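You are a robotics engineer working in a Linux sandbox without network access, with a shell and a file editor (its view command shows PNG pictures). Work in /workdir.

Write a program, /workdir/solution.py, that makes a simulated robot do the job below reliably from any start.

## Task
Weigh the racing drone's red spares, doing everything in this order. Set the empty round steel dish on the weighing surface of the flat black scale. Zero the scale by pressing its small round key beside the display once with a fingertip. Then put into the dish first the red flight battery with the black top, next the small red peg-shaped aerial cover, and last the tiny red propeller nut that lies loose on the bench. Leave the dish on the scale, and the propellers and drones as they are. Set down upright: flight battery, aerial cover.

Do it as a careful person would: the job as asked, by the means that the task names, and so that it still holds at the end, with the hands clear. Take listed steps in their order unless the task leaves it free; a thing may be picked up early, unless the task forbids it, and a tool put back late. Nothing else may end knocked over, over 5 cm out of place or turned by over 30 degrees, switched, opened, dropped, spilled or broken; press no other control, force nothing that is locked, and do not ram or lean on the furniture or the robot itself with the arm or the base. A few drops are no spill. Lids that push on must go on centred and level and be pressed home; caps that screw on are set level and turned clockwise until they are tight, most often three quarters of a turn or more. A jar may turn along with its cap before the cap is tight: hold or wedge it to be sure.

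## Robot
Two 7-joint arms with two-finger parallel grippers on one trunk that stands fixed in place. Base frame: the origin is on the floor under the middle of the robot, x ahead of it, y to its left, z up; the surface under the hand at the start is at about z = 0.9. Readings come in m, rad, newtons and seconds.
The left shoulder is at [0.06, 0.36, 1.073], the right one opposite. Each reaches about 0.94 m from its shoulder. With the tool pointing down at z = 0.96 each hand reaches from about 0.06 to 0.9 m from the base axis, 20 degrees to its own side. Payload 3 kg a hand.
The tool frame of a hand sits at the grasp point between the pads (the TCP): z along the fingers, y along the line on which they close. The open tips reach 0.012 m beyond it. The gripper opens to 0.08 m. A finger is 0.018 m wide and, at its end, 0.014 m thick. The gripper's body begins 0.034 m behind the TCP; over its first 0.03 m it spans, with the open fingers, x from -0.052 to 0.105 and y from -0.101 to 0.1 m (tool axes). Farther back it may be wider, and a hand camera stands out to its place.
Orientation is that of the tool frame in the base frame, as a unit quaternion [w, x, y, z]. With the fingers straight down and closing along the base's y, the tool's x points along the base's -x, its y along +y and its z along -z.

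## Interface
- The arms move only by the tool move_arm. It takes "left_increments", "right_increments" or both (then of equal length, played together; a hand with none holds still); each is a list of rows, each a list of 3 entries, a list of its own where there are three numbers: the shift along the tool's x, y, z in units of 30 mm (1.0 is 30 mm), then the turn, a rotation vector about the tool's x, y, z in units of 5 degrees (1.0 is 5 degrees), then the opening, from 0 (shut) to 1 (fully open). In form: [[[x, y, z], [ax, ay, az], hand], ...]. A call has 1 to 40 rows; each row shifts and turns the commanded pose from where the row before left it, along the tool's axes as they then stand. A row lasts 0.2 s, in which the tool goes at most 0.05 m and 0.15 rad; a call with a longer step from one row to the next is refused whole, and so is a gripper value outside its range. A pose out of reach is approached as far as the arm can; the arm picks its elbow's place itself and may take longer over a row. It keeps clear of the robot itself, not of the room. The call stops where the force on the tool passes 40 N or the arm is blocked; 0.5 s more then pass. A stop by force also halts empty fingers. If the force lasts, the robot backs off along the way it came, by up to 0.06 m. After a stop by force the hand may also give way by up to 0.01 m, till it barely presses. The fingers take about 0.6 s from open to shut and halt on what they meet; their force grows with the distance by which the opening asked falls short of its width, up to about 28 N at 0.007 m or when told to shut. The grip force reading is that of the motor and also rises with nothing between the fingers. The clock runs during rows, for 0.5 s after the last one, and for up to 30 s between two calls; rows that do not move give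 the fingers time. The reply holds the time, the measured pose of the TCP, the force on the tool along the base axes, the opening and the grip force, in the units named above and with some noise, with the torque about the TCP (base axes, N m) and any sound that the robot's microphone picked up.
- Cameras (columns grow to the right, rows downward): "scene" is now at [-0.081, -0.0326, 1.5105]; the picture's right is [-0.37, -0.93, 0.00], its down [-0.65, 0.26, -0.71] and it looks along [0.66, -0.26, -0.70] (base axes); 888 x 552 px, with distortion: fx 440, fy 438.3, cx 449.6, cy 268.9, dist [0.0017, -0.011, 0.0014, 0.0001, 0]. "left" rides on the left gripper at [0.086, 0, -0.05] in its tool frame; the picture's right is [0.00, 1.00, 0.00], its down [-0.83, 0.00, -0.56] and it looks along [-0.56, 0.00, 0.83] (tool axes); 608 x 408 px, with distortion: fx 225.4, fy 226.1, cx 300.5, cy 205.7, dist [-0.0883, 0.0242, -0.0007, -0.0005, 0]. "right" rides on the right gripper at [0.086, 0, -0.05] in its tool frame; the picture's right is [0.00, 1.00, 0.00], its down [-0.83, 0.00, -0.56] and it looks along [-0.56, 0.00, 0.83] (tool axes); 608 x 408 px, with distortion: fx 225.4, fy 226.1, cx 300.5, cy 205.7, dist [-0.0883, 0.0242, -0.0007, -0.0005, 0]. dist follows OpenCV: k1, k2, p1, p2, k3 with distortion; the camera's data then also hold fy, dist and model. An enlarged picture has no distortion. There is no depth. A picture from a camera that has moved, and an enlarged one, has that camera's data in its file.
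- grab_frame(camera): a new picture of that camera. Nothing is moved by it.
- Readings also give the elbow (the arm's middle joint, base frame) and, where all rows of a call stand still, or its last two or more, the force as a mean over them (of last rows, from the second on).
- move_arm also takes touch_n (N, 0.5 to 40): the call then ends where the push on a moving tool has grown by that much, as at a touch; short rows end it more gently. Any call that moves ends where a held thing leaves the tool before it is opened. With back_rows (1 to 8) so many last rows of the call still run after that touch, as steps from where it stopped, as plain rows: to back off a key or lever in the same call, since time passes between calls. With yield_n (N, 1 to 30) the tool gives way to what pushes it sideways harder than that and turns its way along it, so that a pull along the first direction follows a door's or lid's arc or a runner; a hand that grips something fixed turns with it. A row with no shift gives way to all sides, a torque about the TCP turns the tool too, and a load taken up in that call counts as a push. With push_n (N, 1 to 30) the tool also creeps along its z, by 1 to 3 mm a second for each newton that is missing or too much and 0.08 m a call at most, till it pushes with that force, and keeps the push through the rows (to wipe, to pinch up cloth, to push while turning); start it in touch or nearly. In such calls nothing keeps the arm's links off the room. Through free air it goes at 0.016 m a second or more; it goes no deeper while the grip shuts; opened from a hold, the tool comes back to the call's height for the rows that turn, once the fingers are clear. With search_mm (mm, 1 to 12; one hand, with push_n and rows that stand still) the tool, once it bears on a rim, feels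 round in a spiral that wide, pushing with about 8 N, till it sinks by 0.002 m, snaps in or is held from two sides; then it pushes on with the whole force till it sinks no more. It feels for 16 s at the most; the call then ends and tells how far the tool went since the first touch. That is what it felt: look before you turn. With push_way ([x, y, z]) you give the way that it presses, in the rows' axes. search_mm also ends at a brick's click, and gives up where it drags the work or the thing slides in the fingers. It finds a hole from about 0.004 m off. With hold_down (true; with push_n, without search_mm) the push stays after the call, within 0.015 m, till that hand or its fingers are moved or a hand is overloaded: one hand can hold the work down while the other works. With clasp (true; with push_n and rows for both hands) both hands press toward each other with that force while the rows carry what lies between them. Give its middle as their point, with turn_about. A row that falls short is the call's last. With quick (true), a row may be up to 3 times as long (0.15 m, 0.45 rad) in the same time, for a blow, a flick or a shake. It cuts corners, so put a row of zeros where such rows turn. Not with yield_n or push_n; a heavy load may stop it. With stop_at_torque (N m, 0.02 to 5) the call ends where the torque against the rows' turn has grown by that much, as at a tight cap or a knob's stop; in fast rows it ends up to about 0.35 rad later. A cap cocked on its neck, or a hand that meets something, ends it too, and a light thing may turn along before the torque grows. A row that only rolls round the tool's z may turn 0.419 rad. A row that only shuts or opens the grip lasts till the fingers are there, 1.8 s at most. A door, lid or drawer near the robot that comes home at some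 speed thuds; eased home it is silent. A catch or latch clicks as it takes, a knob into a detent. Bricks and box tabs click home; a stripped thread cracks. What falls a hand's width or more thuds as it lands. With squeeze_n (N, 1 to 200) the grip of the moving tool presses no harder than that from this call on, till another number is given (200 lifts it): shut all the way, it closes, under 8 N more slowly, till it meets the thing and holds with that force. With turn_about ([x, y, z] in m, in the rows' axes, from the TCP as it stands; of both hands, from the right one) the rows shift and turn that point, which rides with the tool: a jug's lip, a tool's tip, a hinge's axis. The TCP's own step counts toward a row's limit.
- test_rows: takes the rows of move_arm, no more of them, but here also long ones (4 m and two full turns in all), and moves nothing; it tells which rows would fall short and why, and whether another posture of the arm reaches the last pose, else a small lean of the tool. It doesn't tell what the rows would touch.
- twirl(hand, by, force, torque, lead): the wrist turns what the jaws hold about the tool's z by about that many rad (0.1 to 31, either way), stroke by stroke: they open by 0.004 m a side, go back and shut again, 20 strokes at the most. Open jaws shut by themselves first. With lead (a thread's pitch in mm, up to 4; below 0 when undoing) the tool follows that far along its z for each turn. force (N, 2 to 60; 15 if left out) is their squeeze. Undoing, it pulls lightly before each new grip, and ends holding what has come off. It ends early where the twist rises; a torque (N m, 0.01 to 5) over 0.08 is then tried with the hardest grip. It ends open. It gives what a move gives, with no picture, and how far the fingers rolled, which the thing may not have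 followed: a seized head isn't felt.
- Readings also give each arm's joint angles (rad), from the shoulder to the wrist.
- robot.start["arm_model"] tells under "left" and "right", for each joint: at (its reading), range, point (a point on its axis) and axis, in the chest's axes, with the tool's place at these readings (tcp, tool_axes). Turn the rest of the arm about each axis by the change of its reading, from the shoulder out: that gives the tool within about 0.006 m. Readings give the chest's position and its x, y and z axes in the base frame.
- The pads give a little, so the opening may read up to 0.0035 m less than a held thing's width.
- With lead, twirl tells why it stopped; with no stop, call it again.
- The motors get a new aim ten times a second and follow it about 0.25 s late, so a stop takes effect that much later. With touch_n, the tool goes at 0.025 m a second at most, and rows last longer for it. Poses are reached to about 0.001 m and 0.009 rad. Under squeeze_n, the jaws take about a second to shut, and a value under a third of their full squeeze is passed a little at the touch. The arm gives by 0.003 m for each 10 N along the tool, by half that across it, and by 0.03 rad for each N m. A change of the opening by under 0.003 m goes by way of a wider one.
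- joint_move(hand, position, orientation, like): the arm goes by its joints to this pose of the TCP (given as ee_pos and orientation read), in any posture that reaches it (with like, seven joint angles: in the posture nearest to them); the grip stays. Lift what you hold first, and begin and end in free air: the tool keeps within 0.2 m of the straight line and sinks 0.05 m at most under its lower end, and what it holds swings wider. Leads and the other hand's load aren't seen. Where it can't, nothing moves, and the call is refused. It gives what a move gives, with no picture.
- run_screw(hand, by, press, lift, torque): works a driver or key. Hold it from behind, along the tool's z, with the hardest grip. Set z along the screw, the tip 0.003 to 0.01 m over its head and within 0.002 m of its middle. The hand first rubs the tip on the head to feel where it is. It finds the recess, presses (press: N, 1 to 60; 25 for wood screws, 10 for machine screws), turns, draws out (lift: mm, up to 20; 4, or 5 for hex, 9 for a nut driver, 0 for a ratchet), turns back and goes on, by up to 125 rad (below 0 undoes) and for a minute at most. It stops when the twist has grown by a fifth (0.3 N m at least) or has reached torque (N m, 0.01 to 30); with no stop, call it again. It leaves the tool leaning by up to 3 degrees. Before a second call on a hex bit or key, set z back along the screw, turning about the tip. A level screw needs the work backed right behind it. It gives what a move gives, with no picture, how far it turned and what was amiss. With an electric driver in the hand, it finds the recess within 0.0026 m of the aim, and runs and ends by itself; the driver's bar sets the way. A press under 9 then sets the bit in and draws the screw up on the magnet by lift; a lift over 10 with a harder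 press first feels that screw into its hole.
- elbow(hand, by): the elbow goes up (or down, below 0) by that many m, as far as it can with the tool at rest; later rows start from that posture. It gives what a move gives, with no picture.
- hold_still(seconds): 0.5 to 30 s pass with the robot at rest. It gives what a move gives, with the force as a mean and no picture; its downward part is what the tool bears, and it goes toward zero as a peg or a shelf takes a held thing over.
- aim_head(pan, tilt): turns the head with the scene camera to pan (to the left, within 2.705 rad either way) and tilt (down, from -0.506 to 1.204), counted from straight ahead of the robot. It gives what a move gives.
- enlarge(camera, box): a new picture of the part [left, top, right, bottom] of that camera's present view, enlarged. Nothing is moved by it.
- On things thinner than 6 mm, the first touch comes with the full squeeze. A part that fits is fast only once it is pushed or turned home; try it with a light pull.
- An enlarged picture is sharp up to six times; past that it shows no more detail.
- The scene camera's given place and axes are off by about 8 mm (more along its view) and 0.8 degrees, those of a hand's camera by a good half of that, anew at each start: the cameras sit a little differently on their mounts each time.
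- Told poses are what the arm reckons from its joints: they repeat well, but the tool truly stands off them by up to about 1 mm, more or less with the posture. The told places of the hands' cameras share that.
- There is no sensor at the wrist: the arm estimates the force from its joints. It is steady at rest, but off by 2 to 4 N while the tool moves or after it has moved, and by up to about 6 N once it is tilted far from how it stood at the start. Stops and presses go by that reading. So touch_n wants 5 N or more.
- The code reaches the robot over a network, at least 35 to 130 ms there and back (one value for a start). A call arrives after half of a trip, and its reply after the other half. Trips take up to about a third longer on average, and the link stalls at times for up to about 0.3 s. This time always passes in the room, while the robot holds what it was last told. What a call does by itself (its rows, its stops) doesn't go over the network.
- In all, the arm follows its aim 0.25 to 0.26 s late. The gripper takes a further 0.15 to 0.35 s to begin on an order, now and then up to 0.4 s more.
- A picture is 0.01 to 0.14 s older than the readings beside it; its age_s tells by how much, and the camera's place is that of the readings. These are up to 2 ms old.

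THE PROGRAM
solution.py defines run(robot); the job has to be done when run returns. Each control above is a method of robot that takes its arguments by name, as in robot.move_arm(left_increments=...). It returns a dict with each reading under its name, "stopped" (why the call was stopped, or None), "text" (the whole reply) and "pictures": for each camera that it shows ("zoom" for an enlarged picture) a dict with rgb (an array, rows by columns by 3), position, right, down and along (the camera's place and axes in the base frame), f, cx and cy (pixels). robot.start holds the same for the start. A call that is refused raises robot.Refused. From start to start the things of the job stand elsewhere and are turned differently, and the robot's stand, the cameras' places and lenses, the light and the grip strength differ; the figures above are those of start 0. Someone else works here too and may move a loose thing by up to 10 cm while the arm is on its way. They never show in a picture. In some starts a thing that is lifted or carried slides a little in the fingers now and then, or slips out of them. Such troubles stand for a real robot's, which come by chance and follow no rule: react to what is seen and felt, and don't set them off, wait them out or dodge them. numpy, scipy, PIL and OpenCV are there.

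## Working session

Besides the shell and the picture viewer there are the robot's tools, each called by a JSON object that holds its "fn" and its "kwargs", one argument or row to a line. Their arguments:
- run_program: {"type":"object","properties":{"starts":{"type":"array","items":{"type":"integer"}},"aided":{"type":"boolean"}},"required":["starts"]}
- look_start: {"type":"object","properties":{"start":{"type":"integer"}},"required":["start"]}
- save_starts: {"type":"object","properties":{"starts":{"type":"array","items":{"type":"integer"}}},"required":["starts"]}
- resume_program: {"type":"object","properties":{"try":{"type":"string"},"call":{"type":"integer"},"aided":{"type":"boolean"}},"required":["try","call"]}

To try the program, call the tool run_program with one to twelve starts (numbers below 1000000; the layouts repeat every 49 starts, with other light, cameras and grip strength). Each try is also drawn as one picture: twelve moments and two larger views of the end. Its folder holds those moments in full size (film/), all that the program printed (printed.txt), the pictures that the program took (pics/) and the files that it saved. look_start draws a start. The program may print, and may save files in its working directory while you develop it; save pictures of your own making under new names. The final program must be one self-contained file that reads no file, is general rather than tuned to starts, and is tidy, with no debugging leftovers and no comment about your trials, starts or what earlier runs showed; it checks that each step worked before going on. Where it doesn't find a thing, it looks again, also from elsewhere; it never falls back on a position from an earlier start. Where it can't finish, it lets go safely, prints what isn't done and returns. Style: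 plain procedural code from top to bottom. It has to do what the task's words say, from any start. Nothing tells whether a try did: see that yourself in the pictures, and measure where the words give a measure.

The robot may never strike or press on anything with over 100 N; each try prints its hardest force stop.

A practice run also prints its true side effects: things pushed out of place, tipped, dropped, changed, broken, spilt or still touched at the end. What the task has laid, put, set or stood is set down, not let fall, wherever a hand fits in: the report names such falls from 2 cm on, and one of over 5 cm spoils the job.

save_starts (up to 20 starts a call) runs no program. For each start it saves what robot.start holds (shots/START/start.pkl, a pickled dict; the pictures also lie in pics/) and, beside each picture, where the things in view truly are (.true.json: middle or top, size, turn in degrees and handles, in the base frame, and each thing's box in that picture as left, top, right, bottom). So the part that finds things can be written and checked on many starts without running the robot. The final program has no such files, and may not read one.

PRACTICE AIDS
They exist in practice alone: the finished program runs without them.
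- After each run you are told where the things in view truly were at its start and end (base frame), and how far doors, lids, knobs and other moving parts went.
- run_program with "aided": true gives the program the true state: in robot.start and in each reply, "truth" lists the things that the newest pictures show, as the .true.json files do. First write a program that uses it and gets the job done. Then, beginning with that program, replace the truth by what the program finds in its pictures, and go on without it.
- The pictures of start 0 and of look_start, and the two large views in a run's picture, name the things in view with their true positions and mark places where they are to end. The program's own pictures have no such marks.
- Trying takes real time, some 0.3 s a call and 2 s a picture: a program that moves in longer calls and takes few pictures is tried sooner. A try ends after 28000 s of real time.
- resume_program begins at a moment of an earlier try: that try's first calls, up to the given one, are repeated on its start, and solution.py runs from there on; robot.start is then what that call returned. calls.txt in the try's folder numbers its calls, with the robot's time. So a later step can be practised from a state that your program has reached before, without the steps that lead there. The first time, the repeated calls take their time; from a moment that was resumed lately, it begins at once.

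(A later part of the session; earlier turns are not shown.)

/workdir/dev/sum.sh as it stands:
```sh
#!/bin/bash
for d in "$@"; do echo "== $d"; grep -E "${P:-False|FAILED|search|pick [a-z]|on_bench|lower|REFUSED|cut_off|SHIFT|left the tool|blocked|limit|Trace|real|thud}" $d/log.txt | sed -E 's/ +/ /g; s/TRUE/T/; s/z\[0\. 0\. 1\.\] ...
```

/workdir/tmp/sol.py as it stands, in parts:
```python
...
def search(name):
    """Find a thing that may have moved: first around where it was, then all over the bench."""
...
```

View /workdir/tmp/a.png

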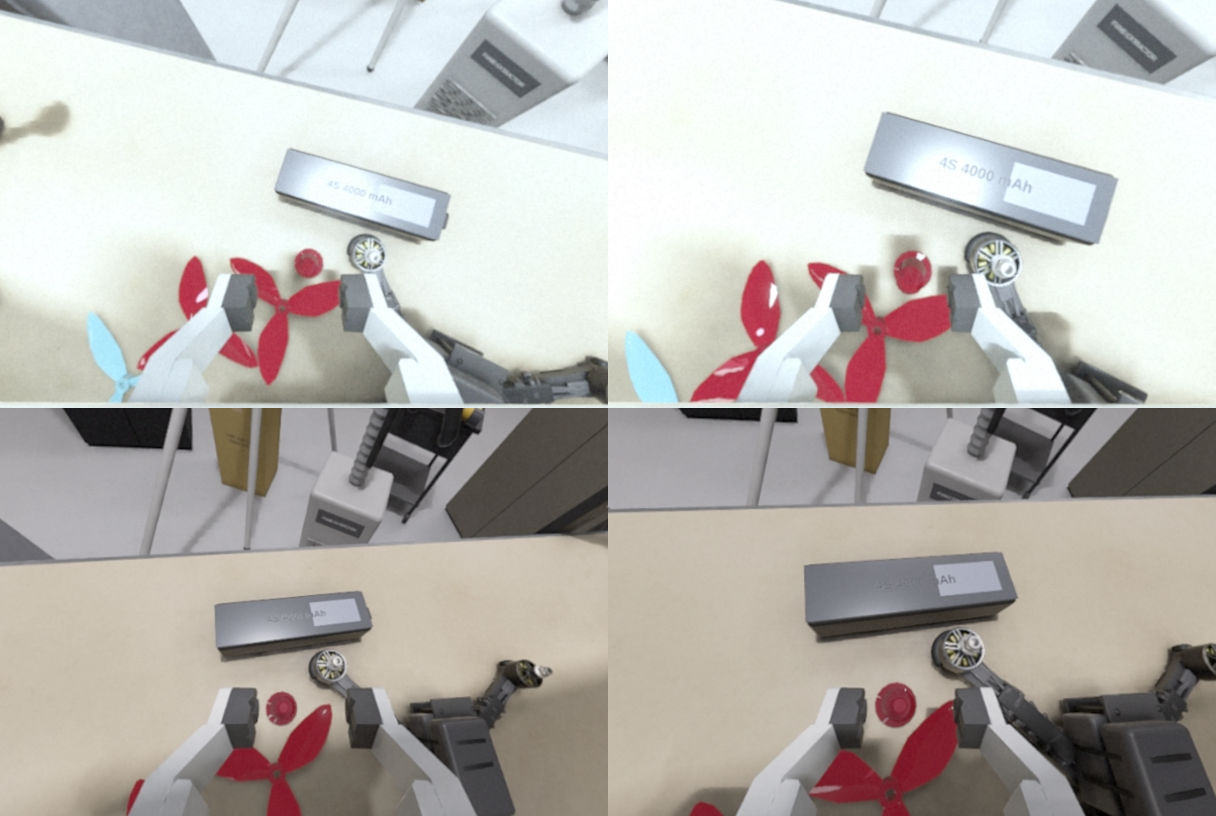

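View /workdir/runs/028_start17/film.png

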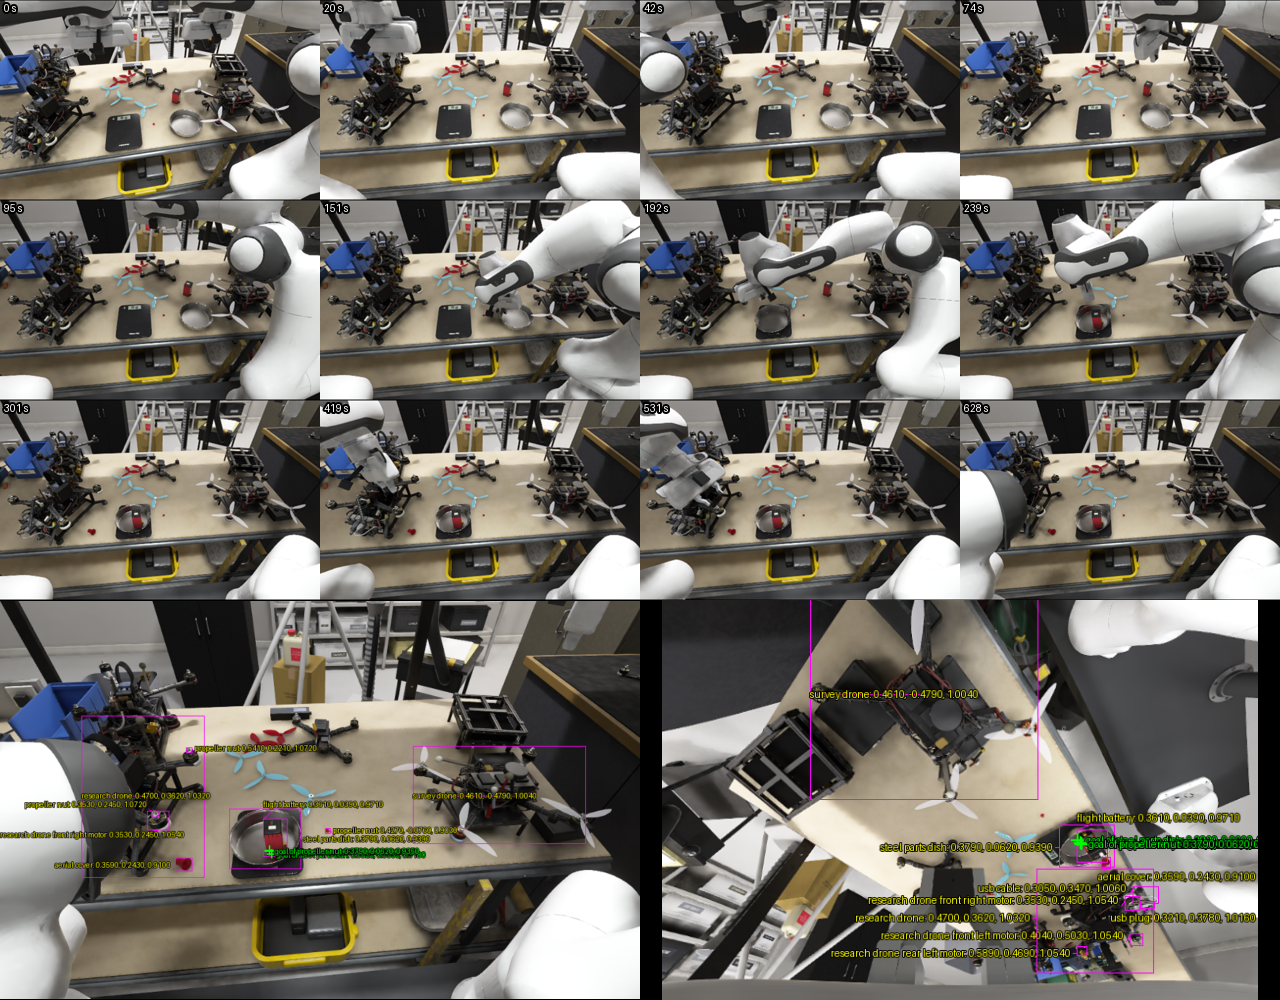

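```bash
cd /workdir && sed -E 's/ +/ /g; s/\(the readings.*//; s/; the commanded.*//' runs/028_start17/log.txt | awk '$1>=277' | grep -E "accept|plan_tr|pick|stopp|SHIFT|route" | head -40 | cut -c1-220
```

```text
 277 #186 m r [0.3575, 0.0972, 1.0319] y123 l35 b-4 s0 sw0 q4 1.93 gap 0.0 F [-0.5, 2.1, 0.7] stopped in row 5 (right hand): the held thing left the tool
 277 route -> None level 1.068 corners 2 [138 221 226 198 134 114 58 19]
 277 SHIFT aerial cover [0.362, 0.243, 0.913] [0.359, 0.243, 0.91] 101
 282 route -> None level 1.101 corners 2 [139 221 220 185 134 120 76 53]
 288 route -> None level 1.102 corners 2 [140 225 208 186 131 131 90 53]
 293 accept -> cover True 0.81 [0.357 0.241 0.91 ] z[ 0.5 0.8 -0.2] yaw -121 TRUE [0.359, 0.243, 0.91] yaw 150.0 tilt 101 foot 0.894
 293 plan_transfer -> cover -4.11 of -1.86
 293 plan_transfer -> cover -4.29 of -1.86
 293 pick cover l [0.3596, 0.2449, 0.9159] y-121 l-45 b-0 s0 [121 180 140 -13 -45 -45 -25 -1]
 293 route -> None level 1.101 corners 2 [133 221 202 107 36 33 35 59]
 301 route -> None level 1.333 corners 2 [113 179 188 33 6 10 4 55]
 306 #198 m l [0.3678, 0.2497, 1.1132] y-121 l-42 b3 s0 sw-16 q4 2.56 gap 0.0377 F [1.3, -1.4, -1.5] stopped in row 19 (left hand): the force on the tool passed its limit at 43 N 
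 306 route -> None level 1.154 corners 2 [115 180 188 59 14 62 10 72]
 308 #199 m l [0.3602, 0.2461, 1.1247] y-121 l-45 b-0 s0 sw-16 q4 2.53 gap 0.0377 F [0.0, 0.1, -2.7] stopped in row 6 (left hand): the force on the tool passed its limit at 40 N 
 308 route -> None level 1.154 corners 2 [115 180 188 59 14 62 10 72]
 310 #200 m l [0.3631, 0.2458, 1.1135] y-121 l-43 b3 s0 sw-16 q4 2.57 gap 0.0377 F [1.5, -1.2, 0.8] stopped in row 6 (left hand): the force on the tool passed its limit at 45 N 
 310 pick -> False
 310 route -> None level 1.153 corners 2 [115 172 173 75 22 73 15 55]
 315 route -> None level 1.070 corners 2 [120 175 173 154 143 91 37 25]
 318 route -> None level 1.093 corners 2 [120 177 174 138 81 69 20 36]
 324 accept -> cover True 0.69 [0.358 0.242 0.91 ] z[ 0.5 0.9 -0.2] yaw -119 TRUE [0.359, 0.243, 0.91] yaw 150.0 tilt 101 foot 0.894
 324 plan_transfer -> cover -4.23 of -1.65
 324 plan_transfer -> cover -4.31 of -1.65
 324 pick cover l [0.3599, 0.2462, 0.9158] y-119 l-45 b-0 s0 [121 180 143 -14 -45 -43 -25 -1]
 324 route -> None level 1.154 corners 2 [114 180 180 57 13 51 9 48]
 335 #211 m l [0.3594, 0.2478, 1.1504] y-116 l-41 b0 s0 sw-12 q4 2.52 gap 0.0377 F [0.6, -0.6, -0.5] stopped in row 35 (left hand): the force on the tool passed its limit at 59 N 
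 335 route -> None level 1.154 corners 2 [114 180 188 57 13 60 9 71]
 337 #212 m l [0.3601, 0.2486, 1.1516] y-117 l-43 b0 s0 sw-12 q4 2.51 gap 0.0377 F [-2.0, -0.3, 0.3] stopped in row 4 (left hand): the force on the tool passed its limit at 47 N 
 337 route -> None level 1.154 corners 2 [114 180 188 57 13 60 9 71]
 339 #213 m l [0.3601, 0.2483, 1.152] y-117 l-42 b0 s0 sw-12 q4 2.51 gap 0.0377 F [0.2, -0.9, -1.1] stopped in row 4 (left hand): the force on the tool passed its limit at 43 N 
 339 pick -> False
 339 route -> None level 1.152 corners 2 [114 173 173 75 21 66 10 23]
 344 route -> None level 1.071 corners 2 [119 175 173 154 143 90 37 25]
 347 route -> None level 1.092 corners 2 [120 178 174 138 81 68 19 34]
 353 accept -> cover True 0.69 [0.358 0.242 0.91 ] z[ 0.5 0.9 -0.2] yaw -119 TRUE [0.359, 0.243, 0.91] yaw 150.0 tilt 101 foot 0.894
 353 plan_transfer -> cover -4.22 of -1.66
 353 plan_transfer -> cover -4.31 of -1.66
 353 pick cover l [0.3601, 0.2463, 0.9158] y-119 l-45 b0 s0 [121 180 143 -14 -45 -43 -25 -1]
 353 route -> None level 1.154 corners 2 [114 180 180 57 13 51 10 48]
 364 #224 m l [0.3599, 0.2468, 1.1116] y-118 l-45 b-0 s0 sw-6 q4 2.56 gap 0.0377 F [-1.1, -0.1, 0.9] stopped in row 36 (left hand): the force on the tool passed its limit at 40 N 
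```

```bash
cd /workdir && sed -E 's/ +/ /g; s/\(the readings.*//; s/; the commanded.*//' runs/028_start35/log.txt | awk '$1>=275' | grep -E "accept|plan_tr|pick|stopp|SHIFT|HELD|put|gap 0.0(0[4-9]|1)" | cut -c1-170 | head -120
```

```text
 276 accept -> cover True 0.87 [ 0.924 -0.024 0.914] z[0. 0. 1.] yaw 0 TRUE [0.923, -0.025, 0.914] yaw -99.0 tilt 0 foot 0.9
 276 plan_transfer -> cover -0.14 of 0.22
 276 plan_transfer -> cover 0.22 of 0.22
 276 pick cover r [0.9242, -0.0244, 0.926] y-156 l52 b6 s1 [131 63 23 21 25 22 11 5]
 283 accept -> cover True 0.84 [ 0.924 -0.025 0.914] z[0. 0. 1.] yaw 0 TRUE [0.923, -0.025, 0.914] yaw -99.0 tilt 0 foot 0.9
 287 accept -> cover True 0.87 [ 0.924 -0.025 0.914] z[0. 0. 1.] yaw 0 TRUE [0.923, -0.025, 0.914] yaw -99.0 tilt 0 foot 0.9
 291 #213 m r [0.9243, -0.0255, 0.9265] y-156 l52 b6 s1 sw1 q4 0.68 gap 0.0187 F [-2.2, 1.8, 2.5] 
 292 #214 m r [0.9252, -0.0254, 0.9455] y-156 l53 b6 s1 sw1 q4 0.73 gap 0.0187 F [-2.3, 1.8, -1.5] 
 292 pick -> True
 292 put on_bench
 294 #215 m r [0.9252, -0.0259, 0.9692] y-156 l54 b6 s1 sw-0 q4 0.79 gap 0.0187 F [-0.6, 1.9, -0.6] 
 295 #216 j r [0.9018, -0.0256, 0.9652] y-161 l47 b3 s1 sw5 q4 0.99 gap 0.0187 F [-1.7, 1.5, 0.0] 
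 296 #217 j r [0.8683, -0.0343, 0.9615] y-168 l41 b2 s1 sw-1 q4 1.18 gap 0.0187 F [0.2, 1.5, -1.1] 
 297 #218 j r [0.8278, -0.0518, 0.9595] y-177 l37 b2 s1 sw3 q4 1.40 gap 0.0187 F [-0.4, 1.7, -1.0] 
 298 #219 j r [0.782, -0.0785, 0.9585] y175 l35 b5 s1 sw-0 q4 1.59 gap 0.0187 F [-0.6, 1.9, -0.7] 
 299 #220 j r [0.7312, -0.1102, 0.9601] y167 l35 b7 s0 sw1 q4 1.80 gap 0.0187 F [-0.8, 1.2, -1.5] 
 301 #221 j r [0.6782, -0.1457, 0.9622] y158 l39 b9 s0 sw1 q4 2.00 gap 0.0187 F [0.5, 1.7, -1.1] 
 302 #222 j r [0.6252, -0.1857, 0.9656] y150 l45 b9 s0 sw0 q4 2.21 gap 0.0181 F [0.1, 2.0, -0.6] 
 303 #223 j r [0.5721, -0.2244, 0.9693] y144 l52 b6 s0 sw0 q4 2.41 gap 0.0181 F [-0.3, 2.1, -0.8] 
 304 #224 m r [0.5711, -0.2235, 0.951] y144 l52 b6 s0 sw0 q4 2.40 gap 0.0181 F [-0.7, 0.0, 1.1] 
 305 HELD cover [ 0.571 -0.224 0.939] TRUE [0.569, -0.224, 0.939] yaw -158.0 tilt 6 foot 0.923
 308 #228 m r [0.5721, -0.2234, 0.9278] y144 l52 b6 s0 sw0 q4 2.39 gap 0.0181 F [-1.4, 0.7, 1.2] stopped in row 14 (right hand): the force on the tool changed by as much 
 313 put -> True
 314 accept -> cover False 0.60 [ 0.571 -0.224 0.914] z[0. 0. 1.] yaw 0 TRUE [0.57, -0.225, 0.914] yaw -158.0 tilt 0 foot 0.9
 330 accept -> cover True 0.73 [ 0.571 -0.224 0.914] z[0. 0. 1.] yaw 0 TRUE [0.57, -0.225, 0.914] yaw -158.0 tilt 0 foot 0.9
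 330 plan_transfer -> cover 0.92 of 1.00
 330 pick cover r [0.5715, -0.2243, 0.92] y134 l18 b0 s0 [187 265 203 104 107 81 20 6]
 338 accept -> cover True 0.76 [ 0.571 -0.224 0.914] z[0. 0. 1.] yaw 0 TRUE [0.57, -0.225, 0.914] yaw -158.0 tilt 0 foot 0.9
 342 accept -> cover True 0.82 [ 0.572 -0.225 0.914] z[0. 0. 1.] yaw 0 TRUE [0.57, -0.225, 0.914] yaw -158.0 tilt 0 foot 0.9
 347 pick -> True
 347 put in_dish
 355 HELD cover [0.415 0.043 0.97 ] TRUE [0.415, 0.042, 0.968] yaw -174.0 tilt 1 foot 0.953
 358 #257 m r [0.4148, 0.0434, 0.9545] y119 l18 b0 s0 sw-2 q4 2.13 gap 0.0204 F [0.2, -0.2, 0.7] stopped in row 13 (right hand): the force on the tool changed by as much 
 363 put -> True
 364 accept -> cover True 0.72 [0.417 0.042 0.947] z[0. 0. 1.] yaw 0 TRUE [0.415, 0.043, 0.946] yaw -174.0 tilt 0 foot 0.932
 364 plan_transfer -> nut 0.73 of 1.00
 364 pick nut r [0.4792, -0.1258, 0.9153] y-69 l19 b0 s0 [187 266 231 160 129 69 26 6]
 375 accept -> nut True 0.83 [ 0.479 -0.126 0.903] z[0. 0. 1.] yaw 0 TRUE [0.477, -0.126, 0.903] yaw -90.0 tilt 0 foot 0.9
 379 accept -> nut True 0.86 [ 0.479 -0.126 0.903] z[0. 0. 1.] yaw 0 TRUE [0.477, -0.126, 0.903] yaw -90.0 tilt 0 foot 0.9
 382 #270 m r [0.4785, -0.1262, 0.9151] y-69 l19 b-0 s0 sw-0 q4 2.45 gap 0.0264 F [1.2, -0.8, 1.9] stopped in row 3 (right hand): the force on the tool changed by as much
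 382 SHIFT propeller nut [0.477, -0.126, 0.903] [0.477, -0.122, 0.903] 0
 385 #272 m r [0.4793, -0.1263, 0.9173] y-69 l19 b-0 s0 sw-0 q4 2.45 gap 0.0075 F [-1.5, -0.5, 4.2] 
 386 #273 m r [0.4794, -0.1261, 0.9351] y-69 l18 b-0 s0 sw0 q4 2.45 gap 0.0075 F [-0.9, -0.1, -0.4] 
 386 pick -> True
 386 put in_dish
 388 #274 m r [0.4751, -0.0984, 0.9949] y-62 l18 b-0 s0 sw0 q4 2.36 gap 0.0011 F [0.1, 1.1, -0.2] stopped in row 7 (right hand): the held thing left the tool
 388 put -> False
 409 accept -> nut True 0.79 [ 0.478 -0.122 0.903] z[0. 0. 1.] yaw 0 TRUE [0.476, -0.122, 0.903] yaw -71.0 tilt 0 foot 0.9
 409 plan_transfer -> nut 0.70 of 1.00
 409 pick nut r [0.4788, -0.1222, 0.9153] y157 l-19 b0 s0 [188 268 221 186 99 59 14 6]
 419 accept -> nut True 0.84 [ 0.478 -0.122 0.903] z[0. 0. 1.] yaw 0 TRUE [0.476, -0.122, 0.903] yaw -71.0 tilt 0 foot 0.9
 423 accept -> nut True 0.84 [ 0.478 -0.122 0.903] z[0. 0. 1.] yaw 0 TRUE [0.476, -0.122, 0.903] yaw -71.0 tilt 0 foot 0.9
 426 #293 m r [0.4792, -0.1218, 0.915] y157 l-19 b0 s0 sw1 q4 2.28 gap 0.026 F [0.3, -0.1, 2.3] stopped in row 4 (right hand): the force on the tool changed by as much as
 430 #295 m r [0.481, -0.1223, 0.9191] y157 l-19 b-0 s0 sw1 q4 2.28 gap 0.0 F [0.6, -0.6, 6.9] stopped in row 2 (right hand): the force on the tool passed its limit at 40
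 433 pick -> False
 447 accept -> nut True 0.80 [ 0.475 -0.119 0.903] z[0. 0. 1.] yaw 0 TRUE [0.473, -0.12, 0.903] yaw -83.0 tilt 0 foot 0.9
 447 plan_transfer -> nut 0.75 of 0.97
 447 pick nut r [0.4751, -0.1191, 0.9152] y-42 l18 b0 s0 [187 267 227 175 100 61 21 6]
 452 accept -> nut True 0.84 [ 0.475 -0.12 0.903] z[0. 0. 1.] yaw 0 TRUE [0.473, -0.12, 0.903] yaw -83.0 tilt 0 foot 0.9
 456 accept -> nut True 0.86 [ 0.475 -0.12 0.903] z[0. 0. 1.] yaw 0 TRUE [0.473, -0.12, 0.903] yaw -83.0 tilt 0 foot 0.9
 459 #315 m r [0.4759, -0.1196, 0.9149] y-42 l17 b-0 s0 sw-1 q4 2.36 gap 0.026 F [0.3, 0.3, 1.3] stopped in row 4 (right hand): the force on the tool changed by as much a
 462 #317 m r [0.4759, -0.1193, 0.9162] y-42 l18 b-0 s0 sw-1 q4 2.36 gap 0.0079 F [-0.3, -0.7, 2.7] 
 463 #318 m r [0.4756, -0.1195, 0.9358] y-42 l18 b-0 s0 sw-0 q4 2.35 gap 0.0079 F [0.5, -0.6, -1.2] 
 463 pick -> True
 463 put in_dish
 466 #319 m r [0.4705, -0.0715, 1.0193] y-42 l18 b0 s0 sw0 q4 2.23 gap 0.0 F [0.5, -0.8, -0.2] stopped in row 10 (right hand): the held thing left the tool
 466 put -> False
 485 accept -> nut True 0.78 [ 0.475 -0.117 0.903] z[0. 0. 1.] yaw 0 TRUE [0.473, -0.117, 0.903] yaw -93.0 tilt 0 foot 0.9
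 485 plan_transfer -> nut 0.69 of 0.93
 485 pick nut r [0.4745, -0.1165, 0.9149] y-31 l14 b0 s0 [188 267 229 182 97 55 14 6]
 490 accept -> nut True 0.83 [ 0.475 -0.117 0.903] z[0. 0. 1.] yaw 0 TRUE [0.473, -0.117, 0.903] yaw -93.0 tilt 0 foot 0.9
 494 accept -> nut True 0.85 [ 0.475 -0.118 0.903] z[0. 0. 1.] yaw 0 TRUE [0.473, -0.117, 0.903] yaw -93.0 tilt 0 foot 0.9
 497 #337 m r [0.4749, -0.1172, 0.9145] y-31 l14 b-0 s0 sw-0 q4 2.35 gap 0.026 F [-0.2, -0.1, 0.3] stopped in row 4 (right hand): the force on the tool changed by as much
 500 #339 m r [0.4751, -0.1168, 0.9158] y-31 l14 b-0 s0 sw-0 q4 2.35 gap 0.0083 F [-0.2, -0.4, 3.2] 
 501 #340 m r [0.4752, -0.117, 0.935] y-31 l14 b-0 s0 sw-0 q4 2.34 gap 0.0083 F [1.2, -0.2, -1.5] 
 501 pick -> True
 501 put in_dish
 503 #341 m r [0.4749, -0.1178, 0.9661] y-31 l14 b0 s0 sw-0 q4 2.32 gap 0.0 F [1.0, -0.5, 0.9] stopped in row 4 (right hand): the held thing left the tool
 503 put -> False
 522 accept -> nut True 0.78 [ 0.384 -0.089 0.903] z[0. 0. 1.] yaw 0 TRUE [0.383, -0.09, 0.903] yaw -169.0 tilt 180 foot 0.9
 522 plan_transfer -> nut 0.52 of 0.82
 522 pick nut r [0.3843, -0.089, 0.9152] y94 l-18 b0 s0 [185 262 264 121 92 49 14 6]
 530 accept -> nut True 0.81 [ 0.385 -0.086 0.903] z[0. 0. 1.] yaw 0 TRUE [0.383, -0.09, 0.903] yaw -169.0 tilt 180 foot 0.9
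 534 accept -> nut True 0.73 [ 0.385 -0.086 0.903] z[0. 0. 1.] yaw 0 TRUE [0.383, -0.09, 0.903] yaw -169.0 tilt 180 foot 0.9
 536 #359 m r [0.3853, -0.0864, 0.915] y94 l-17 b-0 s0 sw-0 q4 2.72 gap 0.026 F [-0.4, 0.8, 1.1] stopped in row 4 (right hand): the force on the tool changed by as much a
 540 #361 m r [0.3853, -0.0863, 0.915] y94 l-17 b-0 s0 sw-0 q4 2.72 gap 0.0106 F [0.2, 0.4, 0.8] 
 541 #362 m r [0.3852, -0.0864, 0.9347] y94 l-17 b-0 s0 sw-0 q4 2.72 gap 0.0109 F [-0.3, 0.9, -1.8] 
 541 pick -> True
 541 put in_dish
 548 #363 m r [0.4624, 0.0368, 0.9736] y-146 l-17 b-0 s0 sw-0 q4 1.85 gap 0.0109 F [0.4, -0.1, 1.5] 
 549 HELD nut [0.462 0.037 0.962] TRUE [0.465, 0.038, 0.962] yaw -48.0 tilt 179 foot 0.959
 553 #367 m r [0.4629, 0.0377, 0.9468] y-146 l-17 b0 s0 sw0 q4 1.87 gap 0.0108 F [1.6, -0.3, 0.8] stopped in row 17 (right hand): the force on the tool changed by as much
 555 #368 m r [0.4631, 0.0375, 0.9469] y-146 l-17 b0 s0 sw0 q4 1.87 gap 0.0191 F [0.9, -0.5, 0.4] 
 558 put -> True
 559 accept -> nut False 0.27 [0.475 0.045 0.935] z[0. 0. 1.] yaw 0 TRUE [0.465, 0.039, 0.935] yaw -47.0 tilt 180 foot 0.932
 574 accept -> nut True 0.52 [0.469 0.04 0.935] z[0. 0. 1.] yaw 0 TRUE [0.465, 0.039, 0.935] yaw -47.0 tilt 180 foot 0.932
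 591 accept -> battery True 0.43 [ 0.407 -0.011 0.969] z[0. 0. 1.] yaw 30 TRUE [0.408, -0.015, 0.971] yaw -145.0 tilt 0 foot 0.932
 591 accept -> cover True 0.69 [0.417 0.043 0.947] z[0. 0. 1.] yaw 0 TRUE [0.415, 0.043, 0.946] yaw -174.0 tilt 0 foot 0.932
 591 accept -> nut True 0.58 [0.467 0.042 0.935] z[0. 0. 1.] yaw 0 TRUE [0.465, 0.039, 0.935] yaw -47.0 tilt 180 foot 0.932
```

```bash
cd /workdir && cat > dev/grips.py <<'E'
import glob,re,sys
name=sys.argv[1]
for f in sorted(glob.glob('runs/'+(sys.argv[2] if len(sys.argv)>2 else '0*')+'_start*/log.txt')):
    L=open(f).read().split('\n')
    for i,l in enumerate(L):
        if f'pick {name} ' in l:
            g=[];res='';lean=re.search(r' l(-?\d+)',l)[1]
            for m in L[i+1:]:
                r=re.search(r'\[\S+ \S+ (\S+)\] y.* gap (\S+) F \[\S+ \S+ (\S+)\]',m)
                if r and float(r[2])<{'nut':.0135,'cover':.0255,'battery':.04,'dish':.011}[name]: g.append((float(r[1]),float(r[2]),float(r[3]),int(m.split()[0])))
                if 'pick -> False' in m: res='pickfail';break
                if 'put -> ' in m: res=m.split()[-1];break
            if g:
                gaps=[x[1] for k,x in enumerate(g) if k==0 or abs(x[1]-g[k-1][1])>.00025]
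                print(f[5:-8].ljust(12),'lean',lean.rjust(3),'z %.4f Fz %4.1f'%(g[0][0],g[0][2]),gaps,res,'%ds'%(g[-1][3]-g[0][3]),'' if res=='True' else 'lost at z %.3f'%g[-1][0])
E
python dev/grips.py nut; echo; python dev/grips.py cover
```

```text
013_start17  lean  16 z 0.9151 Fz  1.6 [0.0088, 0.0092] True 13s 
013_start5   lean  15 z 0.9148 Fz  0.9 [0.0089] True 10s 
014_start10  lean  16 z 0.9157 Fz  2.7 [0.0085] True 16s 
014_start3   lean  18 z 0.9196 Fz  9.2 [0.0] pickfail 0s lost at z 0.920
014_start3   lean  17 z 0.9153 Fz -1.0 [0.0] pickfail 0s lost at z 0.915
014_start35  lean  15 z 0.9147 Fz  1.3 [0.0089] True 16s 
014_start5   lean  18 z 0.9189 Fz  7.5 [0.0] pickfail 0s lost at z 0.919
014_start5   lean  19 z 0.9183 Fz  7.3 [0.0078, 0.0] pickfail 1s lost at z 0.936
014_start6   lean  16 z 0.9152 Fz -1.3 [0.0085] True 14s 
015_start0   lean   0 z 0.9136 Fz -0.5 [0.0095] True 7s 
015_start0   lean   7 z 0.9146 Fz  1.9 [0.0085] True 11s 
015_start10  lean   8 z 0.9145 Fz -1.0 [0.009] True 12s 
015_start3   lean   8 z 0.9145 Fz  1.7 [0.0088] True 12s 
015_start4   lean   0 z 0.9127 Fz -0.6 [0.0095] True 7s 
015_start4   lean   8 z 0.9147 Fz  4.7 [0.0088, 0.0] False 5s lost at z 0.991
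015_start4   lean   5 z 0.9145 Fz  4.0 [0.0083] True 8s 
015_start4   lean   0 z 0.9137 Fz  1.5 [0.009] True 7s 
015_start4   lean   0 z 0.9136 Fz  0.1 [0.0093] True 7s 
015_start4   lean   0 z 0.9136 Fz -0.1 [0.0089] True 8s 
015_start4   lean   0 z 0.9142 Fz  1.6 [0.009] True 8s 
015_start4   lean   0 z 0.9131 Fz -0.6 [0.0106] True 8s 
015_start5   lean   8 z 0.9144 Fz  1.5 [0.0086] True 13s 
020_start12  lean   8 z 0.9145 Fz  0.6 [0.009] True 16s 
020_start15  lean   8 z 0.9142 Fz -0.5 [0.0084] True 9s 
020_start35  lean   8 z 0.9145 Fz -0.6 [0.009, 0.0] False 6s lost at z 1.043
020_start35  lean   8 z 0.9154 Fz  1.7 [0.0083, 0.0] False 9s lost at z 1.044
020_start4   lean   8 z 0.9133 Fz  0.0 [0.0093] True 11s 
026_start1   lean   5 z 0.9140 Fz  0.5 [0.009] True 11s 
026_start12  lean   5 z 0.9140 Fz  0.7 [0.0103] True 11s 
026_start23  lean   8 z 0.9144 Fz -1.2 [0.0087] True 10s 
026_start25  lean   5 z 0.9136 Fz -1.6 [0.0088] True 11s 
026_start35  lean   8 z 0.9146 Fz  0.2 [0.0092, 0.0] False 4s lost at z 0.994
026_start35  lean   8 z 0.9147 Fz -0.2 [0.0092, 0.0] False 4s lost at z 0.995
026_start8   lean   7 z 0.9142 Fz  1.0 [0.0092] True 9s 
028_start3   lean  17 z 0.9157 Fz  1.9 [0.0096] True 10s 
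028_start35  lean  19 z 0.9173 Fz  4.2 [0.0075, 0.0011] False 3s lost at z 0.995
028_start35  lean -19 z 0.9191 Fz  6.9 [0.0] pickfail 0s lost at z 0.919
028_start35  lean  18 z 0.9162 Fz  2.7 [0.0079, 0.0] False 4s lost at z 1.019
028_start35  lean  14 z 0.9158 Fz  3.2 [0.0083, 0.0] False 3s lost at z 0.966
028_start35  lean -18 z 0.9150 Fz  0.8 [0.0106, 0.0109] True 13s 
028_start4   lean  16 z 0.9145 Fz -0.9 [0.0091] True 10s 
028_start9   lean  16 z 0.9144 Fz -1.6 [0.0092] True 10s 

013_start17  lean  43 z 0.9243 Fz -1.9 [0.0204, 0.019, 0.0252] True 17s 
013_start5   lean  25 z 0.9239 Fz  3.1 [0.0208, 0.0205] True 17s 
014_start0   lean  16 z 0.9238 Fz -0.1 [0.0203] True 19s 
014_start10  lean  21 z 0.9247 Fz  1.2 [0.0203] True 19s 
014_start12  lean  52 z 0.9204 Fz  0.4 [0.0214] True 40s 
014_start3   lean  41 z 0.9254 Fz  1.2 [0.0208] True 27s 
014_start35  lean  49 z 0.9242 Fz  0.2 [0.0206, 0.0195, 0.0253] True 27s 
014_start4   lean  36 z 0.9238 Fz  0.5 [0.0207, 0.0202, 0.0198] True 22s 
014_start5   lean  37 z 0.9233 Fz  2.7 [0.0211, 0.0208] True 26s 
014_start6   lean  30 z 0.9265 Fz  4.6 [0.0185, 0.0247] True 22s 
015_start0   lean  28 z 0.9243 Fz -0.2 [0.0205] True 21s 
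015_start10  lean  22 z 0.9220 Fz -1.1 [0.0215] True 19s 
015_start12  lean  51 z 0.9261 Fz -0.6 [0.0] pickfail 0s lost at z 0.926
015_start3   lean  41 z 0.9268 Fz  3.4 [0.0192, 0.0252] True 18s 
015_start3   lean  17 z 0.9207 Fz  0.5 [0.0212] True 13s 
015_start4   lean  18 z 0.9241 Fz  0.4 [0.0202] True 19s 
015_start5   lean  37 z 0.9196 Fz  2.7 [0.0227] True 23s 
020_start12  lean  59 z 0.9263 Fz  2.5 [0.0189, 0.025] True 22s 
020_start15  lean  53 z 0.9264 Fz  1.4 [0.0193, 0.0252] True 33s 
020_start15  lean  20 z 0.9203 Fz -0.6 [0.0213] True 12s 
020_start35  lean  48 z 0.9258 Fz  0.0 [0.0196, 0.0187, 0.0248] True 25s 
020_start4   lean  24 z 0.9229 Fz  0.9 [0.0208, 0.0194, 0.0254] True 19s 
026_start1   lean  27 z 0.9256 Fz -0.5 [0.0198, 0.0189, 0.0251] True 27s 
026_start12  lean  53 z 0.9234 Fz -0.2 [0.0199] True 33s 
026_start12  lean  16 z 0.9198 Fz  1.3 [0.0216] True 11s 
026_start23  lean  20 z 0.9199 Fz  1.9 [0.0215] True 21s 
026_start25  lean  53 z 0.9232 Fz  1.7 [0.0204] True 25s 
026_start25  lean  15 z 0.9202 Fz  0.0 [0.0211] True 12s 
026_start35  lean  50 z 0.9275 Fz  2.2 [0.0191, 0.0181, 0.024] True 18s 
026_start35  lean  16 z 0.9206 Fz  1.1 [0.0211] True 12s 
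026_start8   lean  35 z 0.9249 Fz  0.1 [0.0203] True 19s 
028_start15  lean  52 z 0.9221 Fz  1.3 [0.0204, 0.0] False 14s lost at z 0.996
028_start17  lean  35 z 0.9259 Fz  0.3 [0.019, 0.0177, 0.0] False 19s lost at z 1.032
028_start17  lean -45 z 1.3316 Fz  1.0 [0.0] pickfail 0s lost at z 1.332
028_start3   lean  42 z 0.9231 Fz  2.4 [0.0216, 0.0212] True 18s 
028_start3   lean  18 z 0.9197 Fz -0.1 [0.022] True 13s 
028_start35  lean  52 z 0.9266 Fz  1.7 [0.0192, 0.0] pickfail 1s lost at z 0.946
028_start35  lean  52 z 0.9265 Fz  2.5 [0.0187, 0.0181, 0.0241] True 19s 
028_start35  lean  18 z 0.9192 Fz -0.3 [0.0222, 0.0204] True 12s 
028_start4   lean  21 z 0.9256 Fz  0.8 [0.0195, 0.0192, 0.0196, 0.0192, 0.0252] True 20s 
028_start9   lean  28 z 0.9260 Fz -0.1 [0.0193, 0.0253] True 28s 
```

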